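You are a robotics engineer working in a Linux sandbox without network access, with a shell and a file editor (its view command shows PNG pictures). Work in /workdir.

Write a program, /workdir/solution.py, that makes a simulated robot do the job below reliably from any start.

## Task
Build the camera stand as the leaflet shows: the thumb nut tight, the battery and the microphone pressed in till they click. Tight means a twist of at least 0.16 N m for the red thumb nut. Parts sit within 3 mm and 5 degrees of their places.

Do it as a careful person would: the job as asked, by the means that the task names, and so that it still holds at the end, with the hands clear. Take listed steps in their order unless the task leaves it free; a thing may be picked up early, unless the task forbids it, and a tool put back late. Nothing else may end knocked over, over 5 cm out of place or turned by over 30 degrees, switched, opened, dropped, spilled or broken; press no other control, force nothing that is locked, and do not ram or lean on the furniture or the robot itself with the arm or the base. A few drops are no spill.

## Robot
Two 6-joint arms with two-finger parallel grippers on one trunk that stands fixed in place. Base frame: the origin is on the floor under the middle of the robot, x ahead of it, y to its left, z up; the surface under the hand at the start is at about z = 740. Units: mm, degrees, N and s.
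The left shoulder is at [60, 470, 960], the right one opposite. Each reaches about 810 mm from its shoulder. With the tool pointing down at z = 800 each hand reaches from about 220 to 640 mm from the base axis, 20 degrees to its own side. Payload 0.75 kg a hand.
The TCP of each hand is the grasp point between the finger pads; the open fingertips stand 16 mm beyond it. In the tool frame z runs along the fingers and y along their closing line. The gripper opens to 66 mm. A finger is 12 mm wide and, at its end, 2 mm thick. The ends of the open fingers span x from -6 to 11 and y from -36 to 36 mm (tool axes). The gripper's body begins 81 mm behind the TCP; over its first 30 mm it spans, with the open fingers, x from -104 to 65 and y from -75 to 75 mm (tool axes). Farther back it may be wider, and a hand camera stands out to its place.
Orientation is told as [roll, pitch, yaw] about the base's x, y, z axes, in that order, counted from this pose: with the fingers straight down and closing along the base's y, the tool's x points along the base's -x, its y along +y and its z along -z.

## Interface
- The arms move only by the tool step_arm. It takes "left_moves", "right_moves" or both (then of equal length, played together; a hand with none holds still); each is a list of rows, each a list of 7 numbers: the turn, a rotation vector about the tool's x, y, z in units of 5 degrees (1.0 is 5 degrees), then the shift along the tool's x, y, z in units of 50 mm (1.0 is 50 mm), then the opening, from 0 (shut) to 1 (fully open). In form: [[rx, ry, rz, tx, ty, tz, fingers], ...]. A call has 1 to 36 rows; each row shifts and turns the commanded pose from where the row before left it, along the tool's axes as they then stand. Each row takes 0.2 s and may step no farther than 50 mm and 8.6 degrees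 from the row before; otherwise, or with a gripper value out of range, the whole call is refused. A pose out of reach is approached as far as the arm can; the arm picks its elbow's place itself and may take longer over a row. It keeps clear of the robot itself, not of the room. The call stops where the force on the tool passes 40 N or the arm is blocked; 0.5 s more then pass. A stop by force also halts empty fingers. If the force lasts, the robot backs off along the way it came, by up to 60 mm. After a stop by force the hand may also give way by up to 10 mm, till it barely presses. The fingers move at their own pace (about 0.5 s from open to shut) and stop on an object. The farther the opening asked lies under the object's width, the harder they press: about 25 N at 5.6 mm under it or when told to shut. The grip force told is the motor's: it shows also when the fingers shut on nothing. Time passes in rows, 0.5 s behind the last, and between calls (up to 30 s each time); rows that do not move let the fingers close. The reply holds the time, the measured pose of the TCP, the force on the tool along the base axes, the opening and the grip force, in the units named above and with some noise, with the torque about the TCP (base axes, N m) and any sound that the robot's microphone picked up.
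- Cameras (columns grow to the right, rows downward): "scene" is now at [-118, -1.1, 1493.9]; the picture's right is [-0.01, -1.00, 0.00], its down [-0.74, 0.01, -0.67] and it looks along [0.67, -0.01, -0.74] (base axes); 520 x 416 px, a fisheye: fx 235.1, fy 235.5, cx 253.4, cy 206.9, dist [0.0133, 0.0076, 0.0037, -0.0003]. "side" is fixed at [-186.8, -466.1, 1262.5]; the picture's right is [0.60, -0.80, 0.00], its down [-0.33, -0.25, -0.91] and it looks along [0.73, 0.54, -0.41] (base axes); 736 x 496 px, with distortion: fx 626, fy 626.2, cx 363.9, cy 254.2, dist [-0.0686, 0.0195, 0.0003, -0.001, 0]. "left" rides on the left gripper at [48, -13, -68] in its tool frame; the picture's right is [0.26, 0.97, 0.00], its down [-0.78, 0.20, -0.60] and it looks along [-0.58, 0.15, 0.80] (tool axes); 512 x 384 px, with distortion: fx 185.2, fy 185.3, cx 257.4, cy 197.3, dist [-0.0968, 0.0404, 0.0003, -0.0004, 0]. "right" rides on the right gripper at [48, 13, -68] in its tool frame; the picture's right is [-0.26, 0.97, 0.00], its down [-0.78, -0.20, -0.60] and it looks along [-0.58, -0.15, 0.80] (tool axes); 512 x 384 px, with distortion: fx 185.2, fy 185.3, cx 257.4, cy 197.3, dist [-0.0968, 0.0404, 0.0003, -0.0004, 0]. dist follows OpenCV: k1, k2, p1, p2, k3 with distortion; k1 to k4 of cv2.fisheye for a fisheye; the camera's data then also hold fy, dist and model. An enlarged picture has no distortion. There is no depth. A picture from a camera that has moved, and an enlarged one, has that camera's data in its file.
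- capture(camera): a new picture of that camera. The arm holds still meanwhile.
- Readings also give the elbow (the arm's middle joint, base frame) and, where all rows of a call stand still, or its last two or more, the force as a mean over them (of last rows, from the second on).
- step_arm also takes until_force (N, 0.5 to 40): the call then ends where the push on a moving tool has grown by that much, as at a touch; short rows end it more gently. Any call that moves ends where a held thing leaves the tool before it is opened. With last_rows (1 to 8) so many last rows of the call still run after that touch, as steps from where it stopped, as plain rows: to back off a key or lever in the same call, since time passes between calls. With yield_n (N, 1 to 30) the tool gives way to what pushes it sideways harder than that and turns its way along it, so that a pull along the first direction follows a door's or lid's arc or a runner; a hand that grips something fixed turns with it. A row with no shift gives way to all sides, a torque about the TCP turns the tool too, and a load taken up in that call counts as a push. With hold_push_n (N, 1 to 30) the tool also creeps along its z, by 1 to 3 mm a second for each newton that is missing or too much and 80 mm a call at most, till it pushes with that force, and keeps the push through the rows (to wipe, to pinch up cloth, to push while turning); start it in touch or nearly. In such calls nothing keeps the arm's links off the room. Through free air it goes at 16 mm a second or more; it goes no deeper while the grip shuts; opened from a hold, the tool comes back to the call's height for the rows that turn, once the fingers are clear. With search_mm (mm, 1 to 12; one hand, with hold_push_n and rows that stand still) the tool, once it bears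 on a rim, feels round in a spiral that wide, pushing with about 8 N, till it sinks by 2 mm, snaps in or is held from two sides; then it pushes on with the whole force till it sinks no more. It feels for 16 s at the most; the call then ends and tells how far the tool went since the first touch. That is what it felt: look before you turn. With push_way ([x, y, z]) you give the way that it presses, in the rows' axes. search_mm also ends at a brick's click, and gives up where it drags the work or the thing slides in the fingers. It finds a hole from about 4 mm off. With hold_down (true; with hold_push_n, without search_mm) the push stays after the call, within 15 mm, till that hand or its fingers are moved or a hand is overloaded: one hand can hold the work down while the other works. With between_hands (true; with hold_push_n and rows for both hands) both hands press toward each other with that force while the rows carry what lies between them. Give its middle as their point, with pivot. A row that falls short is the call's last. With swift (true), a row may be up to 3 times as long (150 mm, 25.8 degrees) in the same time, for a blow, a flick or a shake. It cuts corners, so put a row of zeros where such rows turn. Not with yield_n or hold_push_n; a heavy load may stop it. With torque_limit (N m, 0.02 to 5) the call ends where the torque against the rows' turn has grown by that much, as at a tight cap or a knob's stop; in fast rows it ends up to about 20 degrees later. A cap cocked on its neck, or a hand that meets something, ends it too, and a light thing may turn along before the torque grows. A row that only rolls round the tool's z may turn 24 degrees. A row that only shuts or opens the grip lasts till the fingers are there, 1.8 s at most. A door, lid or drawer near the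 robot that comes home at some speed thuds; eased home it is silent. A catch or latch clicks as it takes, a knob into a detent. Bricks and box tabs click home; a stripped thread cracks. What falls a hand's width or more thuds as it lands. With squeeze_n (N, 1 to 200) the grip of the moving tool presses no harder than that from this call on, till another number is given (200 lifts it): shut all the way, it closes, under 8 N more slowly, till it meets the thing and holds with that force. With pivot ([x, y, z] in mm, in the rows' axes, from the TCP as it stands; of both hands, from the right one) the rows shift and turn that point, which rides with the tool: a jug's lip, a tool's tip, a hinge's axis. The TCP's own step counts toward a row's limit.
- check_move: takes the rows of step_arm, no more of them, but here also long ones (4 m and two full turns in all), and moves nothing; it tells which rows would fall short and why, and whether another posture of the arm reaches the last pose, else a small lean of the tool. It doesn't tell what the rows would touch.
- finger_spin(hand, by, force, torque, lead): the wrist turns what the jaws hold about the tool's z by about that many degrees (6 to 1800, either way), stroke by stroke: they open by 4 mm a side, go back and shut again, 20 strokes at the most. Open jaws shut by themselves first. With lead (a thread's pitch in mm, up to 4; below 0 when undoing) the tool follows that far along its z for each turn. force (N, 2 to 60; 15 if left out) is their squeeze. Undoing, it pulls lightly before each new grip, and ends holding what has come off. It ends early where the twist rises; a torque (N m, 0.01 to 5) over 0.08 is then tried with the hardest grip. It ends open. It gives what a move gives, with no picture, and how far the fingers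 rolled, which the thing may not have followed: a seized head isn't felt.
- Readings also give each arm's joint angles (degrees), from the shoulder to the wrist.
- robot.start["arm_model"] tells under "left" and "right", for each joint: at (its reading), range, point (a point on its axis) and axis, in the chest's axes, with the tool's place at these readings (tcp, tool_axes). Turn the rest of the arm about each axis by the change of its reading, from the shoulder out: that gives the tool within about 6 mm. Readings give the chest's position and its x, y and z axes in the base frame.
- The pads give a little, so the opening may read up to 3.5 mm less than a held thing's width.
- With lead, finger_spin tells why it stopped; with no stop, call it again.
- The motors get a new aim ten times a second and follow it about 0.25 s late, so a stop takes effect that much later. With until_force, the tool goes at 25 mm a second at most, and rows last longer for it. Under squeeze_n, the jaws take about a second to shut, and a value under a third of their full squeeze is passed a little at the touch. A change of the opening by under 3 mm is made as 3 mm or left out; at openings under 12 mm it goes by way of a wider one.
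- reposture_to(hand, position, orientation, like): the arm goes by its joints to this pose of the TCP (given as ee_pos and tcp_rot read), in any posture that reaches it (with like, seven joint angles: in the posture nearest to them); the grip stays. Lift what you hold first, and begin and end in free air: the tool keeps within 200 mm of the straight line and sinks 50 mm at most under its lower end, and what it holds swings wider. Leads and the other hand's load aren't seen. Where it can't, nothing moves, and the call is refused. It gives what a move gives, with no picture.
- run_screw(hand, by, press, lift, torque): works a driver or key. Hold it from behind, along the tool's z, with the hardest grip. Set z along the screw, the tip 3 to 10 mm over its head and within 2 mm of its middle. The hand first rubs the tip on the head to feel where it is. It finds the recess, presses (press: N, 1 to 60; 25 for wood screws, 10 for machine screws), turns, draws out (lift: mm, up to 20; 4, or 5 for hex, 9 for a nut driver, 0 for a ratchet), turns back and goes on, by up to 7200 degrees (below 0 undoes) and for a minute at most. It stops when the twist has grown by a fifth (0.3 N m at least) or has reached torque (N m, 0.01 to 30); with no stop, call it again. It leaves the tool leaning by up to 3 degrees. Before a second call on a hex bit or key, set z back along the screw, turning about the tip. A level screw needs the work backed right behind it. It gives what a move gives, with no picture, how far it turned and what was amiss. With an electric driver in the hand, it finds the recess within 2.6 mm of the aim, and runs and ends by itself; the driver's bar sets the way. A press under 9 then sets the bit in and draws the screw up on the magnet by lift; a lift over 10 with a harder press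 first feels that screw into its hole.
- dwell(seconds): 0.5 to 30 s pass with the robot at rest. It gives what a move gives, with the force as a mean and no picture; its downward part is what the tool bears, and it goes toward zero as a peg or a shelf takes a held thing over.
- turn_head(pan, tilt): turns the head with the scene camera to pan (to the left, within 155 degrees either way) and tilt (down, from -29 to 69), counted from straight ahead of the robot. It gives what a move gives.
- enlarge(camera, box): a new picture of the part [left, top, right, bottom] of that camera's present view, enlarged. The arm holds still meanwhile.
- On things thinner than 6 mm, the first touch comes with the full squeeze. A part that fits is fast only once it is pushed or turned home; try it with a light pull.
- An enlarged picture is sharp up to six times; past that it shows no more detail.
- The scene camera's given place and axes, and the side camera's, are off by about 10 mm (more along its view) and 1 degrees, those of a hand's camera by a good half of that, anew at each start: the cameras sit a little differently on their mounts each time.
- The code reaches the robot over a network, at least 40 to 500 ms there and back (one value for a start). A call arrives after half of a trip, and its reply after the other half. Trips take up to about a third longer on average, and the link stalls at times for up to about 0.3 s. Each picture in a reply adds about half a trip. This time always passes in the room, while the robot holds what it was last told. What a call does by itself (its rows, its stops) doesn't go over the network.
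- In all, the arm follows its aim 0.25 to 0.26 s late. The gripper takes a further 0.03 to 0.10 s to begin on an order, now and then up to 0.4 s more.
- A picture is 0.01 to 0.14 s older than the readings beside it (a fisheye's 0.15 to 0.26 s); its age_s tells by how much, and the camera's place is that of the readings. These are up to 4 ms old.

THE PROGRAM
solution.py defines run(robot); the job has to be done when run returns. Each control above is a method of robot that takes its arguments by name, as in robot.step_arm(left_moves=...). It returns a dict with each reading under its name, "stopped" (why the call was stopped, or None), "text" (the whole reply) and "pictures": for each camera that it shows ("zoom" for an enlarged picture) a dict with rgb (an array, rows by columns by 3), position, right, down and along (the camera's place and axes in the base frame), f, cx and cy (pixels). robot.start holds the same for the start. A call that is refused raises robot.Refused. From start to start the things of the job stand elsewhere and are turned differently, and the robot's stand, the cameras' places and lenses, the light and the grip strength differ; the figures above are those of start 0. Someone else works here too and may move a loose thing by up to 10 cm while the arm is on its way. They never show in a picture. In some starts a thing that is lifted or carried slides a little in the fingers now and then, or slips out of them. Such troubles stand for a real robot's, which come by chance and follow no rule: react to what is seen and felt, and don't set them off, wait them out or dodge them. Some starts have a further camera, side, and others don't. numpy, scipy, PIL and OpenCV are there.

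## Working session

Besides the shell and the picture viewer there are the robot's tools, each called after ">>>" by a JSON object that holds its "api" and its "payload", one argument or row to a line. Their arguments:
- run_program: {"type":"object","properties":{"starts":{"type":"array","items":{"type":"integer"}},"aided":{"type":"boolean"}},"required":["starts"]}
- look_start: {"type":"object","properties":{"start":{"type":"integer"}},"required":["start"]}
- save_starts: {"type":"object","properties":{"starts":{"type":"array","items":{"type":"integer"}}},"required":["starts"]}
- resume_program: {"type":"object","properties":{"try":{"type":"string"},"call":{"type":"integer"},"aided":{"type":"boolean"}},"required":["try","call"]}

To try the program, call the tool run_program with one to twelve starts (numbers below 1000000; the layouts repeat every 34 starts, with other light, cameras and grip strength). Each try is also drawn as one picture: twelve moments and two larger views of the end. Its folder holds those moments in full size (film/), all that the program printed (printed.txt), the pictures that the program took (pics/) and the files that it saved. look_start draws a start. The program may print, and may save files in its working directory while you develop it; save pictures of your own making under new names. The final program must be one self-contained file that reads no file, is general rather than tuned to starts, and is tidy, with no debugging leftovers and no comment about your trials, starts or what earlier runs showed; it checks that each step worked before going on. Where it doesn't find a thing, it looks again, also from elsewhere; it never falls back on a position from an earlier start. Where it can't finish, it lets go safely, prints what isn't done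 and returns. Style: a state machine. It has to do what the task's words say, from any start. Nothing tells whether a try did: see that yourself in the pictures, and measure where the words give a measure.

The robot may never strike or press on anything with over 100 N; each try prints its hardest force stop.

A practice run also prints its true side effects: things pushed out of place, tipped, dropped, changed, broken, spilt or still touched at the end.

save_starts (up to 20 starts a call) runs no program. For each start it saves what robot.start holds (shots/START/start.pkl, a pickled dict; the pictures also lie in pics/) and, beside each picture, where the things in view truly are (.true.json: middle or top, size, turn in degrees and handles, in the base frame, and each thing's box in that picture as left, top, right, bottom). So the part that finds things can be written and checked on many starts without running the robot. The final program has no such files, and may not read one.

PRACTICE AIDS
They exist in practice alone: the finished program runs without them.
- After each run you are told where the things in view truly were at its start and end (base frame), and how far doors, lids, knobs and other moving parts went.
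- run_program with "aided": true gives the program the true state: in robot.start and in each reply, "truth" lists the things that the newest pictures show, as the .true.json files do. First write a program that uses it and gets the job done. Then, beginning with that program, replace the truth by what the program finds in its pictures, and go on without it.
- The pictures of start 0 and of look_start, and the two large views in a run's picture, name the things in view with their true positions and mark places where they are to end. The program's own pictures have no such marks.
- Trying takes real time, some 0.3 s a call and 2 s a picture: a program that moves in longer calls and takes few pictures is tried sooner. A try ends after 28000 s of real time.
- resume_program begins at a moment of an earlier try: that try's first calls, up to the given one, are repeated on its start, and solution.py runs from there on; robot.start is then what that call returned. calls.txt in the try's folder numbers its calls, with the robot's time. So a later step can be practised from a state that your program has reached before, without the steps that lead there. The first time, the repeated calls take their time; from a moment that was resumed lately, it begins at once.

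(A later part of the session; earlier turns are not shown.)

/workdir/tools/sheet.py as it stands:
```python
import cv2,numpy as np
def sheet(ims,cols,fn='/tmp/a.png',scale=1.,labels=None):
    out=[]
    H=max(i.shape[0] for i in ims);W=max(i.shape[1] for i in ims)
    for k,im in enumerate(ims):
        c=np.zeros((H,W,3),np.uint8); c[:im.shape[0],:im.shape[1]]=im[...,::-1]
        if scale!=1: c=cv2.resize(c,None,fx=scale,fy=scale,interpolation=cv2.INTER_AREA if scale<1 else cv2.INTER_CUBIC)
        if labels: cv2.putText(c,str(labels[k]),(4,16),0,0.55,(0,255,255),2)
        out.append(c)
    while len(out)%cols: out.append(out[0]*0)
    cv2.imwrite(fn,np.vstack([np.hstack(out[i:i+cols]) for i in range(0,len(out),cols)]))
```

```bash
cd /workdir && cat src/00_head.py src/10_geom.py src/20_mesh.py
```

```text
"""Builds the camera stand of the leaflet with two arms.

The parts are known as simple meshes. They are found and followed by fitting those meshes to the
pictures; the fixed board is the reference that calibrates the cameras and the soft arms. A state
machine takes each part through look, pick, (re-lay), fit and check, in the leaflet's order.
Units: mm, degrees, N. Poses are 4 x 4 matrices.
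"""
import itertools

import cv2
import numpy as np
from scipy.spatial.transform import Rotation

# ---------------------------------------------------------------- geometry

UP = np.array([0.0, 0.0, 1.0])


def unit(v):
    v = np.asarray(v, float)
    return v / np.maximum(np.linalg.norm(v, axis=-1, keepdims=True), 1e-12)


def skew(v):
    return np.array([[0, -v[2], v[1]], [v[2], 0, -v[0]], [-v[1], v[0], 0.0]])


def exp_rot(w):
    """Rotation matrix of a rotation vector in degrees."""
    angle = np.radians(np.linalg.norm(w))
    K = skew(unit(w))
    return np.eye(3) + np.sin(angle) * K + (1 - np.cos(angle)) * K @ K


def log_rot(R):
    return Rotation.from_matrix(R).as_rotvec(degrees=True)


def axis_rot(axis, degrees):
    """Rotations about x, y or z (axis 0, 1, 2); degrees may be an array."""
    a = np.radians(np.asarray(degrees, float))
    i, j = (axis + 1) % 3, (axis + 2) % 3
    R = np.zeros(a.shape + (3, 3))
    R[..., axis, axis] = 1
    R[..., i, i] = R[..., j, j] = np.cos(a)
    R[..., j, i] = np.sin(a)
    R[..., i, j] = -np.sin(a)
    return R


def rot_x(a):
    return axis_rot(0, a)


def rot_y(a):
    return axis_rot(1, a)


def rot_z(a):
    return axis_rot(2, a)


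def rot_between(a, b):
    """The shortest rotation that takes direction a to direction b."""
    axis = np.cross(unit(a), unit(b))
    return exp_rot(unit(axis) * np.degrees(np.arctan2(np.linalg.norm(axis), unit(a) @ unit(b))))


def angle_between(a, b):
    return float(np.degrees(np.arccos(np.clip(unit(a) @ unit(b), -1, 1))))


def frame(R=np.eye(3), p=(0, 0, 0)):
    R, p = np.asarray(R, float), np.asarray(p, float)
    T = np.zeros(np.broadcast_shapes(R.shape[:-2], p.shape[:-1]) + (4, 4))
    T[..., :3, :3], T[..., :3, 3], T[..., 3, 3] = R, p, 1
    return T


def shift(x=0.0, y=0.0, z=0.0):
    return frame(p=(x, y, z))


def inv(T):
    R = np.swapaxes(T[..., :3, :3], -1, -2)
    return frame(R, -(R @ T[..., :3, 3:])[..., 0])


def apply(T, points):
    return np.asarray(points, float) @ T[:3, :3].T + T[:3, 3]


def twist(x, centre):
    """The motion that shifts by x[:3] and turns by x[3:] about centre."""
    R = exp_rot(x[3:])
    return frame(R, centre + x[:3] - R @ centre)


def twist_between(A, B, centre):
    """The twist about centre that takes pose A to pose B."""
    D = B @ inv(A)
    return np.r_[apply(D, centre) - centre, log_rot(D[:3, :3])]


def gap(A, B):
    """Distance and angle between two poses."""
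    x = twist_between(A, B, A[:3, 3])
    return float(np.linalg.norm(x[:3])), float(np.linalg.norm(x[3:]))


def blend(A, B, t):
    return twist(t * twist_between(A, B, A[:3, 3]), A[:3, 3]) @ A


def spread(mm, degrees):
    """Covariance of a twist with these standard deviations."""
    return np.diag(np.r_[np.broadcast_to(mm, 3), np.broadcast_to(degrees, 3)].astype(float) ** 2)


# ---------------------------------------------------------------- meshes

def rect(half_x, half_y, z, x=0.0, y=0.0):
    return np.array([[x + i * half_x, y + j * half_y, z] for i, j in ((1, 1), (-1, 1), (-1, -1), (1, -1))], float)


def circle(radius, z, x=0.0, y=0.0, n=32):
    a = np.arange(n) * 2 * np.pi / n
    return np.c_[x + radius * np.cos(a), y + radius * np.sin(a), np.full(n, float(z))]


class Mesh:
    """Quads with a colour each, and the edges between them."""

    def __init__(self):
        self.quads, self.normals, self.colours = np.zeros((0, 4, 3)), np.zeros((0, 3)), np.zeros(0, int)
        self.ends, self.sides, self.sharp = np.zeros((0, 2, 3)), np.zeros((0, 2), int), np.zeros(0, bool)

    def loft(self, colour, *rings, hollow=False, edges=True):
        """Adds a solid through these outlines: up its outside, and down the inside if it is hollow."""
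        rings = list(rings)
        if hollow:
            rings.append(rings[0])
        else:
            rings = [rings[0] * 0 + rings[0].mean(0)] + rings + [rings[-1] * 0 + rings[-1].mean(0)]
        R = np.array(rings)
        S = np.roll(R, -1, 1)
        quads = np.stack([R[:-1], S[:-1], S[1:], R[1:]], 2)
        normals = unit(np.cross(quads[:, :, 2] - quads[:, :, 0], quads[:, :, 3] - quads[:, :, 1]))
        index = len(self.quads) + np.arange(quads[..., 0, 0].size).reshape(quads.shape[:2])
        self.quads = np.concatenate([self.quads, quads.reshape(-1, 4, 3)])
        self.normals = np.concatenate([self.normals, normals.reshape(-1, 3)])
        self.colours = np.r_[self.colours, np.full(index.size, colour)]
        if edges:
            ends = np.concatenate([quads[:, :, [0, 1]], quads[:, :, [0, 3]]]).reshape(-1, 2, 3)
            beside = np.concatenate([np.roll(index, 1, 0), np.roll(index, 1, 1)])
            sides = np.c_[np.tile(index.ravel(), 2), beside.ravel()]
            bend = np.sum(self.normals[sides[:, 0]] * self.normals[sides[:, 1]], 1)
            keep = (np.linalg.norm(ends[:, 1] - ends[:, 0], axis=1) > 1e-6) & (bend < 0.99999)
            self.ends = np.concatenate([self.ends, ends[keep]])
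            self.sides = np.concatenate([self.sides, sides[keep]])
            self.sharp = np.r_[self.sharp, bend[keep] < 0.94]
        return self

    def box(self, colour, x0, x1, y0, y1, z0, z1, **options):
        half, middle = (abs(x1 - x0) / 2, abs(y1 - y0) / 2), ((x0 + x1) / 2, (y0 + y1) / 2)
        return self.loft(colour, rect(*half, z0, *middle), rect(*half, z1, *middle), **options)

    def lathe(self, colour, *profile, x=0.0, y=0.0, n=32, **options):
        return self.loft(colour, *[circle(r, z, x, y, n) for r, z in profile], **options)

    def stack(self, colour, *profile, x=0.0, y=0.0, **options):
        return self.loft(colour, *[rect(a, b, z, x, y) for a, b, z in profile], **options)

    def decal(self, colour, outline):
        """Adds a flat print; its outline is an edge wherever it faces the camera."""
        first = len(self.quads)
        following = np.roll(outline, -1, 0)
        middle = outline * 0 + outline.mean(0)
        self.quads = np.concatenate([self.quads, np.stack([outline, following, middle, middle], 1)])
        self.normals = np.concatenate([self.normals, unit(np.cross(outline - middle, following - middle))])
        self.colours = np.r_[self.colours, np.full(len(outline), colour)]
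        self.ends = np.concatenate([self.ends, np.stack([outline, following], 1)])
        self.sides = np.concatenate([self.sides, np.repeat(first + np.arange(len(outline)), 2).reshape(-1, 2)])
        self.sharp = np.r_[self.sharp, np.ones(len(outline), bool)]
        return self

    def surface(self, spacing):
        """Points spread over the surface, and the quad that each lies on."""
        q = self.quads
        area = np.linalg.norm(np.cross(q[:, 2] - q[:, 0], q[:, 3] - q[:, 1]), axis=1) / 2
        count = int(area.sum() / spacing ** 2) + 1
        k = np.arange(count) + 0.5
        which = np.searchsorted(np.cumsum(area), k * area.sum() / count)
        q = q[which]
        w0, w1 = np.linalg.norm(q[:, 1] - q[:, 0], axis=1), np.linalg.norm(q[:, 2] - q[:, 3], axis=1)
        u, t = (k * 0.7548777 % 1)[:, None], k * 0.5698403 % 1
        v = (t * (w0 + w1) / (w0 + np.sqrt(w0 ** 2 + t * (w1 ** 2 - w0 ** 2)) + 1e-9))[:, None]
        return (q[:, 0] * (1 - u) + q[:, 1] * u) * (1 - v) + (q[:, 3] * (1 - u) + q[:, 2] * u) * v, which


def cast(rays, solids):
    """Depth (in ray lengths) at which rays from the origin first meet the (mesh, pose) pairs,
    with the number of that pair and of its quad."""
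    rays = np.asarray(rays, np.float32)
    depth = np.full(len(rays), np.inf, np.float32)
    owner, face = np.full(len(rays), -1), np.zeros(len(rays), int)
    for number, (mesh, T) in enumerate(solids):
        quads, normals = apply(T, mesh.quads), mesh.normals @ T[:3, :3].T
        offset = np.sum(quads[:, 0] * normals, 1)
        front = np.flatnonzero(offset < -1e-6)
        if not len(front):
            continue
        middle = (quads.max((0, 1)) + quads.min((0, 1))) / 2
        radius = np.linalg.norm(quads - middle, axis=2).max()
        near = np.flatnonzero(np.linalg.norm(np.cross(unit(rays), middle), axis=1) < radius)
        quads = quads[front]
        walls = np.cross(np.roll(quads, -1, 1), quads).astype(np.float32)
        inside = np.ones((len(near), len(front)), bool)
        for k in range(4):
            inside &= rays[near] @ walls[:, k].T >= -1e-4
        i, j = np.nonzero(inside)
        i, j = near[i], front[j]
        d = offset[j] / np.minimum(np.sum(rays[i] * normals[j], 1), -1e-9)
        order = np.argsort(-d)
        order = order[d[order] < depth[i[order]]]
        depth[i[order]], owner[i[order]], face[i[order]] = d[order], number, j[order]
    return depth, owner, face
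```

```bash
cd /workdir && cat src/40_vision.py tools/dev.py tools/truth.py
```

```text
# ---------------------------------------------------------------- fitting meshes to pictures

def lookup(image, u, v):
    """Interpolated values of an image at arrays of columns and rows."""
    shape = np.shape(u)
    u, v = (np.asarray(a, np.float32).reshape(-1, shape[-1]) for a in (u, v))
    values = cv2.remap(image, u, v, cv2.INTER_LINEAR, borderMode=cv2.BORDER_REPLICATE)
    return values.reshape(shape + image.shape[2:])


class View:
    """An undistorted picture, with the best known pose of its camera."""

    def __init__(self, picture, pose, nodes=()):
        self.rgb = picture["rgb"]
        self.f, self.centre = picture["f"], np.array([picture["cx"], picture["cy"]]) - 0.5
        self.size = np.array(self.rgb.shape[1::-1])
        self.pose, self.nodes = pose, nodes
        self.covers = []
        self.hidden = np.zeros(self.rgb.shape[:2], np.uint8)
        tone = cv2.GaussianBlur(np.sqrt(self.rgb.astype(np.float32) + 12) * 16, (0, 0), 0.9)
        self.dx = cv2.Sobel(tone, cv2.CV_32F, 1, 0, scale=0.125)
        self.dy = cv2.Sobel(tone, cv2.CV_32F, 0, 1, scale=0.125)
        self.grain = max(1.2, 2.5 * float(np.median(np.linalg.norm(self.dx, axis=2))))
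        self.maps = {}

    def pixels(self, local):
        return local[..., :2] / np.maximum(local[..., 2:], 1.0) * self.f + self.centre

    def project(self, points):
        return self.pixels(apply(inv(self.pose), points))

    def rays(self, uv):
        """Directions, in the camera's axes, through these pixels."""
        xy = (np.asarray(uv, float) - self.centre) / self.f
        return np.concatenate([xy, np.ones(xy.shape[:-1] + (1,))], -1)

    def on_plane(self, uv, z):
        rays = self.rays(uv) @ self.pose[:3, :3].T
        return self.pose[:3, 3] + rays * (z - self.pose[2, 3]) / np.minimum(rays[..., 2:], -1e-3)

    def shows(self, uv, margin=3):
        inside = np.all((uv > margin) & (uv < self.size - 1 - margin), -1)
        ij = np.clip(uv + 0.5, 0, self.size - 1).astype(int)
        return inside & (self.hidden[ij[..., 1], ij[..., 0]] == 0)

    def cover(self, mesh, pose, margin):
        """Masks out what a roughly known thing near the camera hides."""
        quads = apply(inv(self.pose) @ pose, mesh.quads)
        mask = np.zeros_like(self.hidden)
        for quad in quads[quads[:, :, 2].min(1) > 1]:
            cv2.fillConvexPoly(mask, np.clip(self.pixels(quad), -20000, 20000).astype(np.int32), 1)
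        self.hidden |= cv2.dilate(mask, np.ones((2 * int(margin) + 1,) * 2, np.uint8))

    def strength(self, across, along):
        g = np.maximum(np.linalg.norm(across, axis=-1) - np.linalg.norm(along, axis=-1), 0)
        return g * g / (g * g + (2 * self.grain) ** 2), g

    def edge_maps(self, reach):
        """For eight directions, how strong an edge lies within about reach pixels."""
        if reach not in self.maps:
            if reach == 0:
                turns = [(np.float32(np.cos(a)), np.float32(np.sin(a))) for a in np.arange(8) * np.pi / 8]
                maps = [self.strength(c * self.dx + s * self.dy, 1.5 * (c * self.dy - s * self.dx))[0]
                        * (cv2.dilate(self.hidden, np.ones((3, 3), np.uint8)) == 0) for c, s in turns]
            else:
                kernel = cv2.getStructuringElement(cv2.MORPH_ELLIPSE, (reach | 1,) * 2)
                maps = [cv2.GaussianBlur(cv2.dilate(cv2.GaussianBlur(m, (0, 0), 1.0), kernel), (0, 0), 0.6 * reach)
                        for m in self.edge_maps(0)]
            self.maps[reach] = np.array(maps, np.float32)
        return self.maps[reach]


class Body:
    """A mesh at a pose. In a fit it moves with the sum of the twists that nodes names."""

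    def __init__(self, mesh, pose, nodes=(), fitted=True):
        self.mesh, self.pose, self.nodes, self.fitted = mesh, pose, nodes, fitted


class Outline:
    """Points on the edges of one body that one view shows, and how they move with a twist."""

    def __init__(self, view, body, others, centre, count):
        mesh, to_camera = body.mesh, inv(view.pose)
        T = to_camera @ body.pose
        facing = np.sum(apply(T, mesh.quads[:, 0]) * (mesh.normals @ T[:3, :3].T), 1) < 0
        first, second = facing[mesh.sides].T
        edges = np.flatnonzero((first != second) | (mesh.sharp & first))
        ends = apply(T, mesh.ends[edges])
        steps = np.ceil(np.linalg.norm(ends[:, 1] - ends[:, 0], axis=1) / 0.7).astype(int)
        which = np.repeat(np.arange(len(edges)), steps)
        t = (np.arange(len(which)) - np.repeat(np.cumsum(steps) - steps, steps) + 0.5) / steps[which]
        run = (ends[:, 1] - ends[:, 0])[which]
        points = ends[which, 0] + t[:, None] * run
        uv = view.pixels(points)
        tangent = view.pixels(points + run / steps[which, None]) - uv
        usable = view.shows(uv) & (points[:, 2] > 25)
        length = np.cumsum(np.linalg.norm(tangent, axis=1) * usable)
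        spacing = max(3.0, length[-1] / count) if len(length) else 3.0
        keep = np.flatnonzero(np.diff(np.floor(length / spacing), prepend=0) > 0)
        if len(keep):
            depth = cast(points[keep], [(b.mesh, to_camera @ b.pose) for b in others + view.covers])[0]
            keep = keep[depth > 1 - 0.5 / points[keep, 2]]
        self.view, self.body, self.spacing = view, body, spacing
        self.edge, self.t, self.uv = edges[which[keep]], t[keep], uv[keep]
        self.normal = unit(tangent[keep][:, ::-1] * [1, -1])
        points = points[keep]
        self.points = apply(view.pose, points)
        flow = np.zeros((len(keep), 2, 3))
        flow[:, 0, 0] = flow[:, 1, 1] = 1
        flow[:, :, 2] = -points[:, :2] / points[:, 2:]
        flow = (flow * view.f / points[:, 2, None, None]) @ to_camera[:3, :3]
        self.flow = np.concatenate([flow, np.radians(np.cross((self.points - centre)[:, None], flow))], 2)

    def peaks(self, reach):
        """Offsets along the normals at which the picture has edges, and their strengths."""
        view, n = self.view, self.normal
        offsets = np.arange(-reach - 1, reach + 2)
        uv = self.uv[:, None] + offsets[:, None] * n[:, None]
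        dx = dy = 0
        for side in (-1.5, 0, 1.5):
            at = uv + side * (n[:, ::-1] * [1, -1])[:, None]
            dx = dx + lookup(view.dx, at[..., 0], at[..., 1]) / 3
            dy = dy + lookup(view.dy, at[..., 0], at[..., 1]) / 3
        nx, ny = n[:, 0, None, None], n[:, 1, None, None]
        strength, g = view.strength(nx * dx + ny * dy, nx * dy - ny * dx)
        before, middle, after = g[:, :-2], g[:, 1:-1], g[:, 2:]
        top = (middle > before) & (middle >= after) & view.shows(uv[:, 1:-1], 1)
        fraction = 0.5 * (before - after) / np.minimum(before - 2 * middle + after, -1e-6)
        strength = strength[:, 1:-1] * top * (middle / (middle + 15)) ** 0.3
        best = np.argsort(-strength, 1)[:, :6]
        return (np.take_along_axis(offsets[1:-1] + fraction * top, best, 1), np.take_along_axis(strength, best, 1))


class Fit:
    """Moves bodies and cameras, within a prior, until the meshes' edges lie on the pictures' edges."""

    def __init__(self, views, bodies, priors, centre, count=350):
        self.views, self.bodies, self.centre, self.count = views, bodies, np.array(centre, float), count
        self.slots = {name: slice(6 * i, 6 * i + 6) for i, name in enumerate(priors)}
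        self.prior = np.zeros((6 * len(priors),) * 2)
        for name, covariance in priors.items():
            self.prior[self.slots[name], self.slots[name]] = covariance + np.eye(6) * 1e-8
        self.things = [thing for thing in views + bodies + [c for v in views for c in v.covers]]
        self.start = [thing.pose for thing in self.things]
        self.x, self.covariance = np.zeros(len(self.prior)), self.prior
        self.support = {}

    def mixer(self, nodes):
        M = np.zeros((6, len(self.x)))
        for name in nodes:
            if name in self.slots:
                M[:, self.slots[name]] += np.eye(6)
        return M

    def motion(self, name):
        return twist(self.x[self.slots[name]], self.centre)

    def set(self, x):
        self.x = x
        for thing, pose in zip(self.things, self.start):
            for name in reversed(thing.nodes):
                if name in self.slots:
                    pose = self.motion(name) @ pose
            thing.pose = pose

    def outlines(self, count):
        found = []
        for view in self.views:
            for body in self.bodies:
                M = self.mixer(body.nodes) - self.mixer(view.nodes)
                if body.fitted and M.any():
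                    outline = Outline(view, body, self.bodies, self.centre, count)
                    if len(outline.uv) > 3:
                        outline.flow = outline.flow @ M
                        found.append(outline)
        return found

    def search(self, tries=1500):
        """Coarse-to-fine random search of the prior; gives a few distinct best guesses."""
        outlines = self.outlines(self.count // 3)
        if not outlines:
            return [self.x]
        rng = np.random.default_rng(0)
        root = np.linalg.cholesky(self.prior)
        blur = max(np.sqrt(np.mean(np.sum((o.flow @ root) ** 2, (1, 2)))) for o in outlines)
        z, scale = np.linalg.solve(root, self.x)[None], 1.2
        while True:
            reach = int(np.clip(2 ** np.round(np.log2(blur * scale / 3)), 1, 16))
            noise = scale * rng.standard_normal((tries, len(root)))
            noise[:len(z)] = 0
            z = z[np.arange(tries) % len(z)] + noise
            moves = (z @ root.T - self.x).astype(np.float32)
            score = -0.5 * np.sum(z * z, 1) * (0.6 if reach < 3 else 0.15)
            for o in outlines:
                maps = o.view.edge_maps(reach)
                turn = np.round(np.arctan2(o.normal[:, 1], o.normal[:, 0]) * 8 / np.pi).astype(int) % 8
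                u, v = (np.clip(o.uv[:, k] + 0.5 + moves @ o.flow[:, k].T, 0, o.view.size[k] - 1).astype(int)
                        for k in range(2))
                score += maps[turn, v, u].sum(1) * min(o.spacing, 12) / 8
            z = z[np.argsort(-score)]
            if blur * scale < 2.5:
                break
            z, scale = z[:40], scale * 0.6
        flow = np.concatenate([np.einsum("nk,nkp->np", o.normal, o.flow) for o in outlines]) @ root
        best = [z[0]]
        for guess in z[1:300]:
            if len(best) < 3 and min(np.sqrt(np.mean((flow @ (guess - b)) ** 2)) for b in best) > 2.5:
                best.append(guess)
        return [root @ b for b in best]

    def refine(self, widths):
        """Matches edges within ever narrower widths (pixels); gives a score of the result."""
        outlines = self.outlines(self.count)
        self.support = {}
        if not outlines:
            return 0.0
        J = np.concatenate([np.einsum("nk,nkp->np", o.normal, o.flow) for o in outlines])
        offset, strength = (np.concatenate(a) for a in zip(*[o.peaks(int(2.5 * widths[0]) + 2) for o in outlines]))
        worth = np.concatenate([np.full(len(o.uv), min(o.spacing, 12) / 12) for o in outlines])
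        stiffness, step = np.linalg.inv(self.prior), np.zeros(len(self.x))
        for width in np.repeat(widths, 3):
            miss = offset - (J @ step)[:, None]
            match = strength * np.exp(-0.5 * (miss / width) ** 2)
            weight = match / (match.sum(1, keepdims=True) + 0.12) * worth[:, None] / max(width, 1.0) ** 2
            H = J.T @ (J * weight.sum(1)[:, None]) + stiffness
            step = step + np.linalg.solve(H, J.T @ np.sum(weight * miss, 1) - stiffness @ (self.x + step))
        self.set(self.x + step)
        self.covariance = np.linalg.inv(H)
        hits = np.minimum(1.5 * np.max(strength * np.exp(-0.5 * (miss / 1.2) ** 2), 1), 1)
        for o, part in zip(outlines, np.split(hits, np.cumsum([len(o.uv) for o in outlines]))):
            self.support[o.view, o.body] = (part.sum() * o.spacing, len(part) * o.spacing)
        return float(np.sum(hits * worth)) - 0.5 * self.x @ stiffness @ self.x

    def solve(self, search=True):
        results = []
        for guess in self.search() if search else [self.x]:
            self.set(guess)
            results.append((self.refine((3.0, 2.0, 1.4)), self.x))
        self.set(max(results, key=lambda result: result[0])[1])
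        self.score = self.refine((1.6, 1.1, 0.8))
        return self

    def matched(self, body=None, view=None):
        """The share of a body's visible edges that lie on an edge, and their length in pixels."""
        found = [s for (v, b), s in self.support.items() if body in (None, b) and view in (None, v)]
        hit, length = np.sum(found, 0) if found else (0.0, 0.0)
        return hit / max(length, 1.0), hit


import sys,glob,pickle,json,time,os
sys.path.insert(0,'/workdir/tools')
from sheet import sheet
from truth import truth
for _f in sorted(glob.glob('/workdir/src/*.py')): exec(compile(open(_f).read(),_f,'exec'))
np.set_printoptions(precision=2,suppress=True,linewidth=170)
def told(p):
    R=np.c_[p['right'],p['down'],p['along']]; U,_,V=np.linalg.svd(R); return frame(U@V,p['position'])
def pinhole(p):
    if 'dist' not in p: return p
    K=np.array([[p['f'],0,p['cx']-.5],[0,p['fy'],p['cy']-.5],[0,0,1]]); N=K.copy(); N[0,0]=N[1,1]=175
    h,w=p['rgb'].shape[:2]
    m=cv2.initUndistortRectifyMap(K,np.array(p['dist']),None,N,(w,h),cv2.CV_32FC1)
    q=dict(p); q['rgb']=cv2.remap(p['rgb'],*m,cv2.INTER_CUBIC); q['f']=175; q.pop('dist'); return q
def overlay(v,bodies,gamma=0.6,scale=1,col=(255,0,255),crop=None):
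    im=(255*(v.rgb/255.)**gamma).astype(np.uint8)
    e=cv2.morphologyEx(v.hidden,cv2.MORPH_GRADIENT,np.ones((2,2),np.uint8)); im[e>0]=(0,255,255)
    if scale!=1: im=cv2.resize(im,None,fx=scale,fy=scale,interpolation=cv2.INTER_CUBIC)
    for b in bodies:
        o=Outline(v,b,bodies,np.zeros(3),5000)
        for u in (o.uv+.5)*scale-.5:
            im[int(round(u[1])),int(round(u[0]))]=col
    return im
import json,glob,sys
def truth(s):
    T={}
    for f in glob.glob(f'/workdir/shots/{s}/pics/*.true.json'):
        for t in json.load(open(f))['things']: T[t['name']]=t
    return T
if __name__=='__main__':
    names=['project board','steel foot','square column','black arm','steel counterweight','ring light','blue camera','orange battery','red thumb nut','microphone']
    for n in names:
        print(n)
        for s in range(34):
            t=truth(s).get(n)
            print('  ',s, None if t is None else (t['centre'],t['size'],t['yaw'],t['tilt'],t['foot_top_z']))
    print(set(k for s in range(34) for k in truth(s)))
```

```bash
cd /workdir && cat exp/base.py exp/e4.py tools/pm.py
```

```text
import numpy as np, cv2, pickle, time
from scipy.spatial.transform import Rotation as Rot
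R0=np.diag([-1.,1,-1])
def T_(R=np.eye(3),p=(0,0,0)):
    T=np.eye(4);T[:3,:3]=R;T[:3,3]=p;return T
def rv(v): return Rot.from_rotvec(v).as_matrix()
def lg(R): return Rot.from_matrix(R).as_rotvec()
def Rx(a): return rv([np.radians(a),0,0])
def Ry(a): return rv([0,np.radians(a),0])
def Rz(a): return rv([0,0,np.radians(a)])
def read(r,h): return T_(Rot.from_euler('xyz',r[h+'_tcp_rot'],degrees=True).as_matrix()@R0,r[h+'_ee_pos'])
def pose(p,az=0,tilt=0,roll=0): return T_(Rz(az)@Ry(-tilt)@R0@Rz(roll),p)
def rows(A,B,g,step=40,ang=7):
    w=lg(A[:3,:3].T@B[:3,:3]); d=B[:3,3]-A[:3,3]
    n=int(max(1,np.ceil(np.linalg.norm(d)/step),np.ceil(np.degrees(np.linalg.norm(w))/ang)))
    out=[]
    for i in range(n):
        R=A[:3,:3]@rv(w*i/n)
        out.append([*map(float,np.degrees(w/n)/5),*map(float,R.T@d/n/50),g])
    return out
def err(A,B): return np.round(B[:3,3]-A[:3,3],1), np.round(np.degrees(lg(B[:3,:3]@A[:3,:3].T)),1)
class Bot:
    def __init__(s,robot):
        s.robot=robot; s.r=robot.start; s.cmd={h:read(s.r,h) for h in('left','right')}; s.g={'left':1.,'right':1.}; s.log=[]
    def go(s,h,T,g=None,step=40,ang=7,**k):
        if g is not None: s.g[h]=g
        rr=rows(s.cmd[h],T,s.g[h],step,ang)
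        for i in range(0,len(rr),36):
            s.r=s.robot.step_arm(**{h+'_moves':rr[i:i+36]},**k)
        s.cmd[h]=T
        print(h,'t',s.r['time_s'],'cmd',np.round(T[:3,3],1),'err',*err(T,read(s.r,h)),'F',s.r[h+'_force'],s.r[h+'_torque'],'w',s.r[h+'_width'],'q',s.r[h+'_joint angles'],s.r['stopped'],list(s.r['pictures']) if 'pictures' in s.r else None)
        return s.r
    def shot(s,cam,box=None,tag=''):
        r=s.robot.capture(camera=cam) if box is None else s.robot.enlarge(camera=cam,box=list(box))
        p=r['pictures'][cam if box is None else 'zoom']
        s.log.append(dict(cam=cam,box=box,tag=tag,pic=p,r={k:v for k,v in s.r.items() if k not in('pictures','arm_model')},rr={k:v for k,v in r.items() if k!='pictures'}))
        return p
    def save(s): pickle.dump(s.log,open('log.pkl','wb'))
SIDE={'left':-1.,'right':1.}
C_=np.array([[0,0,1.],[0,1,0],[-1,0,0]])
def shoulder(h): return np.array([60,-470*SIDE[h],960.])
def fk(h,q):
    s=SIDE[h]; q1,q2,q4,q5,q6,q7=q
    A=Rz(s*q1); p=shoulder(h)+A@Ry(q2-78.77)@[305.85,0,0]
    F=A@Ry(q2+q4-90); p=p+F@[300,0,0]
    R=F@Rx(s*q5)@Ry(q6)@Rx(s*q7)@C_
    return T_(R,p+199.72*R[:,2])
def ik(h,T):
    s=SIDE[h]; W=T[:3,3]-199.72*T[:3,2]-shoulder(h)
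    ph=np.arctan2(W[1],W[0]); r=np.hypot(W[0],W[1]); D2=r*r+W[2]**2
    c=(D2-305.85**2-300**2)/(2*305.85*300)
    if abs(c)>1: return None
    be=np.arccos(c); e1=np.arctan2(W[2],r)+np.arctan2(300*np.sin(be),305.85+300*c)
    F=rv([0,0,ph])@rv([0,be-e1,0]); M=F.T@T[:3,:3]@C_.T
    b=np.arccos(np.clip(M[0,0],-1,1)); a=np.arctan2(M[1,0],-M[2,0]); cc=np.arctan2(M[0,1],M[0,2])
    return np.array([s*np.degrees(ph),78.77-np.degrees(e1),np.degrees(be)+11.23,s*np.degrees(a),np.degrees(b),s*np.degrees(cc)])
def qread(r,h): return np.delete(np.array(r[h+'_joint angles']),2)
def camT(h):
    s=SIDE[h]; al=np.array([-0.578,-0.153*s,0.801]); ri=np.array([-0.256*s,0.967,0]); al/=np.linalg.norm(al); ri-=al*(ri@al); ri/=np.linalg.norm(ri)
    return T_(np.c_[ri,np.cross(al,ri),al],[48,13*s,-68])
def lookpose(h,P,d,az,tilt,roll,up=10):
    T=pose([0,0,0],az,tilt,roll); Tc=T@camT(h)
    ray=Tc[:3,:3]@[0,-np.sin(np.radians(up)),np.cos(np.radians(up))]
    T[:3,3]=np.array(P)-d*ray-Tc[:3,3]; return T
def okq(q): return q is not None and q[2]>25 and q[2]<165 and 20<q[4]<120 and abs(q[3])<100 and abs(q[5])<165 and -90<q[1]<65
def goq(b,h,T,g=None):
    q0=ik(h,b.cmd[h]); q1=ik(h,T); n=int(np.abs(q1-q0).max()/3)+1; rr=[]
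    if g is not None: b.g[h]=g
    A=b.cmd[h]
    for i in range(1,n+1):
        B=fk(h,q0+(q1-q0)*i/n); rr+=rows(A,B,b.g[h],48,8); A=B
    for i in range(0,len(rr),36): b.r=b.robot.step_arm(**{h+'_moves':rr[i:i+36]})
    b.cmd[h]=T
    if b.r['stopped']: print('STOP',b.r['stopped'])
    b.r=b.robot.dwell(seconds=1)
def boxat(h,P,Tt,half):
    c=np.linalg.inv(Tt@camT(h))@[*P,1]; u=257+185*c[0]/c[2]; v=197+185*c[1]/c[2]
    return [int(max(0,u-half)),int(max(0,v-half*.75)),int(min(512,u+half)),int(min(384,v+half*.75))]
def run(robot):
    b=Bot(robot); rng=np.random.default_rng(1); D=[]
    TR={t['name']:t for t in robot.start['truth']}
    def mv(h,q,n,g=0.):
        q0=ik(h,b.cmd[h]); rr=[];A=b.cmd[h]
        for i in range(1,n+1):
            B=fk(h,q0+(q-q0)*(1-np.cos(np.pi*i/n))/2); rr+=rows(A,B,g,48,8); A=B
        b.r=r=robot.step_arm(**{h+'_moves':rr+[[0,0,0,0,0,0,g]]*2}); b.cmd[h]=A
        D.append(dict(h=h,q=q,q0=q0,r={k:v for k,v in r.items() if k not in('pictures','truth')},tag=tag)); return r
    for h,s in(('left',1),('right',-1)):
        tag='free'
        for P in (pose([350,300*s,950],-30*s,10),pose([480,150*s,930],-40*s,40,40)):
            goq(b,h,P,0); q=ik(h,P)
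            for i in range(14): mv(h,q+rng.choice([-1,1],6)*rng.uniform(.8,2.2,6),5)
        goq(b,h,pose([300,480*s,1030]))
    h='left'; c=TR['steel foot']['centre']; tag='press'
    P=pose([c[0],c[1]-50,800],-45,35); goq(b,h,pose([c[0]-30,c[1],900],-45,35)); goq(b,h,P)
    for i in range(16):
        P=P.copy(); P[2,3]-=4; r=mv(h,ik(h,P),2)
        if r['stopped'] or r['left_force'][2]>25: break
    print(r['text'])
    P=P.copy(); P[2,3]=860; goq(b,h,P)
    pickle.dump(D,open('log.pkl','wb'))
# parametric models for measuring
P0=dict(
 b_h=8.5,mat_x=145,mat_y=390,ft=19,fch=1.5,gy=-65,gh=55,dot=6,sy=45,sw=19,sh=10.5,sch=1.5,ty=107,tx=32,tw=17,th=29,tix=28.5,tiy=13.5,tch=1,
 chx=-80,chy=-210,chhx=19,chhy=25,chh=25,chr=14,mhx=88,mhy=-346,mhw=15,mhh=29,khw=20,
 a_back=-78,a_bw=11,a_bt=8,a_hw=16,a_hh=22,a_hi=7.5,a_px=-62,a_pr=4.3,a_pt=2.7,a_pz=33,a_cx=110,a_tx=34,a_ty=25,a_th=18,a_tix=30.6,a_tiy=21.6,a_tf=6,a_hole=13.5,a_sw=6,a_st=8,a_ti=65,a_tab=16,a_tch=1.2,
 c_sh=142,c_tw=7,c_tt=162,c_ch=1.5,c_sr=4,
 r_in=46,r_mid=9,w_hole=4.5,w_ch=1.2,n_hole=4,n_r=15,n_h=15,bat_c=1.5,
 k_l=11,k_lr=12,k_c=1.5,k_px0=7,k_px1=26,k_py=16,k_j=4,k_ji=2.7,
 m_p=15,m_pr=1.75,m_b=34,m_br=8.5,m_c0=2,m_c1=3,m_c1r=4)
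def models(P):
    class O: pass
    p=O(); p.__dict__.update(P); M={}
    m=Mesh().box(0,-150,150,-395,395,0,p.b_h).decal(1,rect(p.mat_x,p.mat_y,9))
    m.stack(2,(68,127.5,9),(68,127.5,p.ft-p.fch),(68-p.fch,127.5-p.fch,p.ft),x=-5,y=2.5)
    m.decal(3,rect(p.gh,p.gh,p.ft+.1,-5,p.gy)).decal(4,circle(p.dot,p.ft+.2,-5,p.gy,16))
    m.stack(2,(p.sw,p.sw,p.ft),(p.sw,p.sw,53),(p.sh+p.sch,p.sh+p.sch,53),(p.sh,p.sh,53-p.sch),(p.sh,p.sh,p.ft),x=-5,y=p.sy,hollow=True)
    m.stack(2,(p.tx,p.tw,p.ft),(p.tx,p.tw,p.th),(p.tix+p.tch,p.tiy+p.tch,p.th),(p.tix,p.tiy,p.th-p.tch),(p.tix,p.tiy,p.ft),x=-5,y=p.ty,hollow=True)
    m.stack(0,(p.chhx,p.chhy,9),(p.chhx,p.chhy,p.chh),x=p.chx,y=p.chy).decal(5,circle(p.chr,p.chh+.1,p.chx,p.chy))
    m.stack(0,(p.mhw,p.mhw,9),(p.mhw,p.mhw,p.mhh),x=p.mhx,y=p.mhy)
    m.stack(0,(p.khw,p.khw,9),(p.khw,p.khw,39),x=75,y=362)
    M['project board']=m
    m=Mesh().box(2,p.a_back,-p.a_hw,-p.a_bw,p.a_bw,0,p.a_bt).box(2,p.a_hw,p.a_cx-p.a_tx,-p.a_bw,p.a_bw,0,p.a_bt)
    m.stack(2,(p.a_hw,p.a_hw,0),(p.a_hw,p.a_hw,p.a_hh),(p.a_hi,p.a_hi,p.a_hh),(p.a_hi,p.a_hi,0),hollow=True)
    m.lathe(5,(p.a_pr,p.a_bt),(p.a_pr,p.a_pz),(p.a_pt,37),x=p.a_px,n=16)
    m.stack(2,(p.a_tx,p.a_ty,0),(p.a_tx,p.a_ty,p.a_th),(p.a_tix+p.a_tch,p.a_tiy+p.a_tch,p.a_th),(p.a_tix,p.a_tiy,p.a_th-p.a_tch),(p.a_tix,p.a_tiy,0),x=p.a_cx,hollow=True)
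    m.box(2,p.a_cx-p.a_tix,p.a_cx+p.a_tix,-p.a_tiy,p.a_tiy,0,p.a_tf).decal(1,circle(p.a_hole,p.a_tf+.1,p.a_cx))
    m.box(2,p.a_cx+p.a_tx,p.a_cx+p.a_ti,-p.a_sw,p.a_sw,0,p.a_st).box(2,p.a_cx+p.a_ti,p.a_cx+69,-p.a_sw,p.a_sw,0,p.a_tab).box(2,p.a_cx-69,p.a_cx-p.a_ti,-p.a_sw,p.a_sw,p.a_bt,p.a_tab)
    for s in(1,-1): m.box(2,p.a_cx-p.a_sw,p.a_cx+p.a_sw,s*p.a_ty,s*p.a_ti,0,p.a_st).box(2,p.a_cx-p.a_sw,p.a_cx+p.a_sw,s*p.a_ti,s*69,0,p.a_tab)
    M['black arm']=m
    M['square column']=Mesh().stack(5,(10,10,0),(10,10,p.c_sh)).stack(5,(p.c_tw,p.c_tw,p.c_sh),(p.c_tw,p.c_tw,p.c_tt-p.c_ch),(p.c_tw-p.c_ch,p.c_tw-p.c_ch,p.c_tt)).lathe(5,(p.c_sr,p.c_tt),(p.c_sr,173),(p.c_sr-1,174),n=16)
    M['ring light']=Mesh().lathe(5,(64,0),(64,p.r_mid),(p.r_in,p.r_mid),(p.r_in,0),hollow=True,n=64).lathe(5,(64,p.r_mid),(64,17),(63,18),(p.r_in+1,18),(p.r_in,17),(p.r_in,p.r_mid),hollow=True,n=64)
    M['steel counterweight']=Mesh().lathe(5,(19,0),(19,23.5),(18.5,24),(p.w_hole+p.w_ch,24),(p.w_hole,24-p.w_ch),(p.w_hole,0),hollow=True)
    M['red thumb nut']=Mesh().lathe(5,(p.n_r,0),(p.n_r,p.n_h),(p.n_hole,p.n_h),(p.n_hole,0),hollow=True)
    c=p.bat_c; M['orange battery']=Mesh().stack(5,(13-c,28-c,0),(13,28,c),(13,28,26-c),(13-c,28-c,26))
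    c=p.k_c; m=Mesh().stack(5,(30-c,21-c,p.k_l),(30,21,p.k_l+c),(30,21,43-c),(30-c,21-c,43)).lathe(2,(p.k_lr,0),(p.k_lr,p.k_l))
    for s in(1,-1): m.decal(2,rect((p.k_px1-p.k_px0)/2,p.k_py,43.1,s*(p.k_px0+p.k_px1)/2))
    M['blue camera']=m.decal(3,circle(p.k_j,43.1,n=16)).decal(2,circle(p.k_ji,43.2,n=16))
    M['microphone']=Mesh().lathe(5,(p.m_pr-1,0),(p.m_pr,1.5),(p.m_pr,p.m_p),n=12).lathe(5,(p.m_br,p.m_p),(p.m_br,p.m_b)).lathe(2,(12-p.m_c0,p.m_b),(12,p.m_b+p.m_c0),(12,60-p.m_c1),(12-p.m_c1r,60))
    return M
MID={'project board':(0,0,19.5),'black arm':(50.5,0,18.5),'square column':(0,0,87),'ring light':(0,0,9),'steel counterweight':(0,0,12),'red thumb nut':(0,0,7.5),'orange battery':(0,0,13),'blue camera':(0,0,21.5),'microphone':(0,0,30)}
def truepose(t,n):
    R=rot_z(t['yaw']+(90 if n=='project board' else 0))
    if n=='microphone': R=rot_z(t['yaw']+180)@rot_y(90)
    T=frame(R,t['centre'])@shift(*-np.array(MID[n]))
    if t['tilt']==0: T[2,3]=t['foot_top_z'][0]
    return T
def roughfingers(w):
    m=Mesh()
    for s in(1,-1):
        rings=[rect((x1-x0)/2,t/2,z,(x0+x1)/2,s*(w/2+t/2)) for z,x0,x1,t in((-85,-15,27,45),(-50,-15,27,42),(-30,-13,22,22),(17,-6,11,3))]
        m.loft(2,*rings,edges=False)
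    return m
```

```bash
cd /workdir && cat tools/ba.py tools/gm.py tools/gm2.py tools/sheet.py; python3 -c "
import pickle
d=pickle.load(open('exp/ba1.pkl','rb'));print(type(d)); 
P=d[0] if isinstance(d,(tuple,list)) else d
print({k:round(float(v),2) for k,v in (P['P'] if 'P' in P else P).items()})"; cat runs/007_start0/printed.txt | tail -30; ls runs/007_start0
```

```text
def bundle(views,poses,P,models,widths,free=None,fixed=('project board',),sig=3.,count=900,vprior=(10,2),links=None):
    """poses: {key:(meshname,pose)}; views have .keys (bodies shown)"""
    names=[k for k in P if free is None or k in free]; P=dict(P); Pi=dict(P); keys=[k for k in poses if k not in fixed]
    nd,nb=len(names),6*len(keys); grp=[getattr(v,'group',id(v)) for v in views]; gs=list(dict.fromkeys(grp)); gi=[gs.index(g) for g in grp]; N=nd+nb+6*len(gs)
    for w in widths:
        M=models(P); dM={}
        for k in names:
            Q=dict(P);Q[k]+=1e-3; M2=models(Q)
            for n in M:
                if M2[n].ends.shape==M[n].ends.shape:
                    d=(M2[n].ends-M[n].ends)/1e-3
                    if np.abs(d).max()>1e-3: dM[k,n]=d
        B={k:Body(M[n],T) for k,(n,T) in poses.items()}
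        H=np.zeros((N,N));g=np.zeros(N); res=[]
        for iv,v in enumerate(views):
            shown=[k for k in getattr(v,'keys',B) if k in B]
            for k in shown:
                b=B[k]; n=poses[k][0]; c=b.pose[:3,3]
                o=Outline(v,b,[B[j] for j in shown],c,count)
                if len(o.uv)<4: continue
                ww=w*max(1,v.f/500)**.5
                off,st=o.peaks(int(2.5*ww)+2); m=st*np.exp(-.5*(off/ww)**2); wt=m/(m.sum(1,keepdims=True)+.15)/max(ww,1)**2*min(o.spacing,12)/12
                Jb=np.einsum('nk,nkp->np',o.normal,o.flow); J=np.zeros((len(o.uv),N))
                if k in keys: i=nd+6*keys.index(k); J[:,i:i+6]=Jb
                Jv=Jb.copy(); Jv[:,3:]=np.radians(np.cross(o.points-v.pose[:3,3],Jb[:,:3])); i=nd+nb+6*gi[iv]; J[:,i:i+6]=-Jv
                for j,kk in enumerate(names):
                    if (kk,n) in dM:
                        d=dM[kk,n][o.edge]; d=(d[:,0]*(1-o.t[:,None])+d[:,1]*o.t[:,None])@b.pose[:3,:3].T; J[:,j]=np.sum(d*Jb[:,:3],1)
                nz=np.flatnonzero(np.abs(J).sum(0)); J=J[:,nz]
                H[np.ix_(nz,nz)]+=J.T@(J*wt.sum(1)[:,None]); g[nz]+=J.T@(wt*off).sum(1); res.append((wt.sum(),(wt*off**2).sum()))
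        D=np.r_[np.full(nd,1/sig**2),np.tile([1/4.]*3+[1/4.]*3,len(keys)),np.tile([1/vprior[0]**2]*3+[1/vprior[1]**2]*3,len(gs))]
        g[:nd]-=np.array([P[k]-Pi[k] for k in names])/sig**2
        for v,j in zip(views,gi):
            if hasattr(v,'nominal'): g[nd+nb+6*j:nd+nb+6*j+6]+=twist_between(v.pose,v.nominal,v.pose[:3,3])*D[nd+nb+6*j:nd+nb+6*j+6]/gi.count(j)
        C=np.linalg.inv(H+np.diag(D)); x=C@g
        for j,k in enumerate(names): P[k]+=x[j]
        for j,k in enumerate(keys): n,T=poses[k]; poses[k]=(n,twist(x[nd+6*j:nd+6*j+6],T[:3,3])@T)
        for j,v in enumerate(views): v.pose=twist(x[nd+nb+6*gi[j]:nd+nb+6*gi[j]+6],v.pose[:3,3])@v.pose
    r=np.sum(res,0); print('rms',np.sqrt(r[1]/r[0]))
    print(', '.join(f'{k}={P[k]:.2f}'+(f'(±{np.sqrt(C[j,j]):.1f})' if C[j,j]>.04 else '') for j,k in enumerate(names)))
    return P
G0=dict(t_z=16,t_x0=-4,t_x1=8,t_i=0,t_o=2,m_z=-36,m_x0=-18,m_x1=23,m_i=4,m_o=20)
def fingers(G,w):
    m=Mesh()
    for s in(1,-1):
        def r(x0,x1,i,o,z): return rect((x1-x0)/2,(o-i)/2,z,(x0+x1)/2,s*(w/2+(i+o)/2))
        m.loft(2,r(*[G['m_'+k] for k in('x0','x1','i','o','z')]),r(*[G['t_'+k] for k in('x0','x1','i','o','z')]))
    return m
def body(w):
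    m=Mesh()
    for s in(1,-1):
        def r(x0,x1,i,o,z): return rect((x1-x0)/2,(o-i)/2,z,(x0+x1)/2,s*(w/2+(i+o)/2))
        m.loft(2,r(-18,20,6,26,-81),r(-24,29,6,27,-50),r(-18,23,4,20,-36))
    m.box(2,-26,30,-75,75,-105,-78).box(2,-34,20,-18,18,-150,-105).box(2,-106,-34,-22,22,-148,-102).box(2,30,68,-26,0,-92,-64)
    return m
G0=dict(t_z=16,t_x0=-3,t_x1=8,t_i=0,t_o=2,m_z=-20,a_x0=-15,a_x1=20,b_x0=-15,b_x1=20,a_i0=3,a_i1=3,b_o0=14,b_o1=14,t_dz=0)
def fingers(G,w):
    m=Mesh(); g=G
    for s in(1,-1):
        lo=np.array([[g['b_x1'],g['b_o1'],g['m_z']],[g['b_x0'],g['b_o0'],g['m_z']],[g['a_x0'],g['a_i0'],g['m_z']],[g['a_x1'],g['a_i1'],g['m_z']]],float)
        hi=np.array([[g['t_x1'],g['t_o'],g['t_z']],[g['t_x0'],g['t_o'],g['t_z']+g['t_dz']],[g['t_x0'],g['t_i'],g['t_z']+g['t_dz']],[g['t_x1'],g['t_i'],g['t_z']]],float)
        m.loft(2,*[((r+[0,w/2,0])*[1,s,1])[::s] for r in(lo,hi)])
    k=m.ends[:,:,2].max(1)>0; m.ends,m.sides,m.sharp=m.ends[k],m.sides[k],m.sharp[k]&False
    return m
import cv2,numpy as np
def sheet(ims,cols,fn='/tmp/a.png',scale=1.,labels=None):
    out=[]
    H=max(i.shape[0] for i in ims);W=max(i.shape[1] for i in ims)
    for k,im in enumerate(ims):
        c=np.zeros((H,W,3),np.uint8); c[:im.shape[0],:im.shape[1]]=im[...,::-1]
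        if scale!=1: c=cv2.resize(c,None,fx=scale,fy=scale,interpolation=cv2.INTER_AREA if scale<1 else cv2.INTER_CUBIC)
        if labels: cv2.putText(c,str(labels[k]),(4,16),0,0.55,(0,255,255),2)
        out.append(c)
    while len(out)%cols: out.append(out[0]*0)
    cv2.imwrite(fn,np.vstack([np.hstack(out[i:i+cols]) for i in range(0,len(out),cols)]))
<class 'tuple'>
{'b_h': 7.1, 'mat_x': 143.99, 'mat_y': 389.27, 'ft': 18.71, 'fch': 0.55, 'gy': -63.59, 'gh': 55.69, 'dot': 6.48, 'sy': 44.64, 'sw': 18.88, 'sh': 10.3, 'sch': 1.34, 'ty': 106.85, 'tx': 32.11, 'tw': 16.86, 'th': 28.49, 'tix': 29.59, 'tiy': 14.61, 'tch': 0.01, 'chx': -79.63, 'chy': -206.25, 'chhx': 18.08, 'chhy': 24.2, 'chh': 24.34, 'chr': 13.86, 'mhx': 85.32, 'mhy': -345.69, 'mhw': 13.86, 'mhh': 26.74, 'khw': 19.86, 'a_back': -77.77, 'a_bw': 10.73, 'a_bt': 7.33, 'a_hw': 14.89, 'a_hh': 21.81, 'a_hi': 7.32, 'a_px': -62.11, 'a_pr': 4.07, 'a_pt': 2.74, 'a_pz': 33.25, 'a_cx': 110.23, 'a_tx': 33.85, 'a_ty': 24.83, 'a_th': 17.34, 'a_tix': 32.05, 'a_tiy': 22.99, 'a_tf': 6.63, 'a_hole': 14.79, 'a_sw': 5.76, 'a_st': 7.0, 'a_ti': 66.92, 'a_tab': 15.84, 'a_tch': 0.03, 'c_sh': 139.85, 'c_tw': 7.08, 'c_tt': 161.87, 'c_ch': 1.59, 'c_sr': 3.99, 'r_in': 45.61, 'r_mid': 10.63, 'w_hole': 4.3, 'w_ch': 1.21, 'n_hole': 4.41, 'n_r': 14.95, 'n_h': 13.81, 'bat_c': 0.6, 'k_l': 14.93, 'k_lr': 9.28, 'k_c': 0.09, 'k_px0': 7.18, 'k_px1': 27.17, 'k_py': 14.7, 'k_j': 4.12, 'k_ji': 2.4, 'm_p': 13.93, 'm_pr': 1.59, 'm_b': 33.88, 'm_br': 7.95, 'm_c0': 3.35, 'm_c1': 6.13, 'm_c1r': 3.71}
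time_s: 202.1
left_ee_pos: [526.6, -49.0, 778.2]
left_tcp_rot: [-0.5, -38.5, -44.7]
left_force: [-10.8, 12.3, 25.0]
left_mean force: [-11.42, 12.61, 24.68]
left_torque: [0.28, 0.29, 0.06]
left_width: 0.0
left_finger_force: 18.7
left_joint angles: [48.6, 62.9, 0.0, 48.3, -3.7, 30.3, 6.2]
left_elbow: [255.2, 249.1, 1042.8]
right_ee_pos: [300.0, -478.5, 1028.2]
right_tcp_rot: [0.8, 0.3, -0.2]
right_force: [0.3, -0.3, -0.2]
right_mean force: [0.57, -0.02, -0.33]
right_torque: [-0.01, -0.01, -0.05]
right_width: 0.0
right_finger_force: 18.6
right_joint angles: [-2.7, -21.9, 0.0, 118.2, 0.8, 84.1, -2.6]
right_elbow: [3.0, -467.1, 1261.1]
left joints allow a turn about the tool's z of: [180.0, -170.0]
chest position: [-0.4, 0.2, 960.0]
chest axes: [[1.0, 0.0, 0.0006], [0.0, 1.0, -0.0002], [-0.0006, 0.0002, 1.0]]
head pan, tilt: [-0.7, 47.8]
calls.txt
film
film.png
log.pkl
pics
printed.txt
solution.py
```

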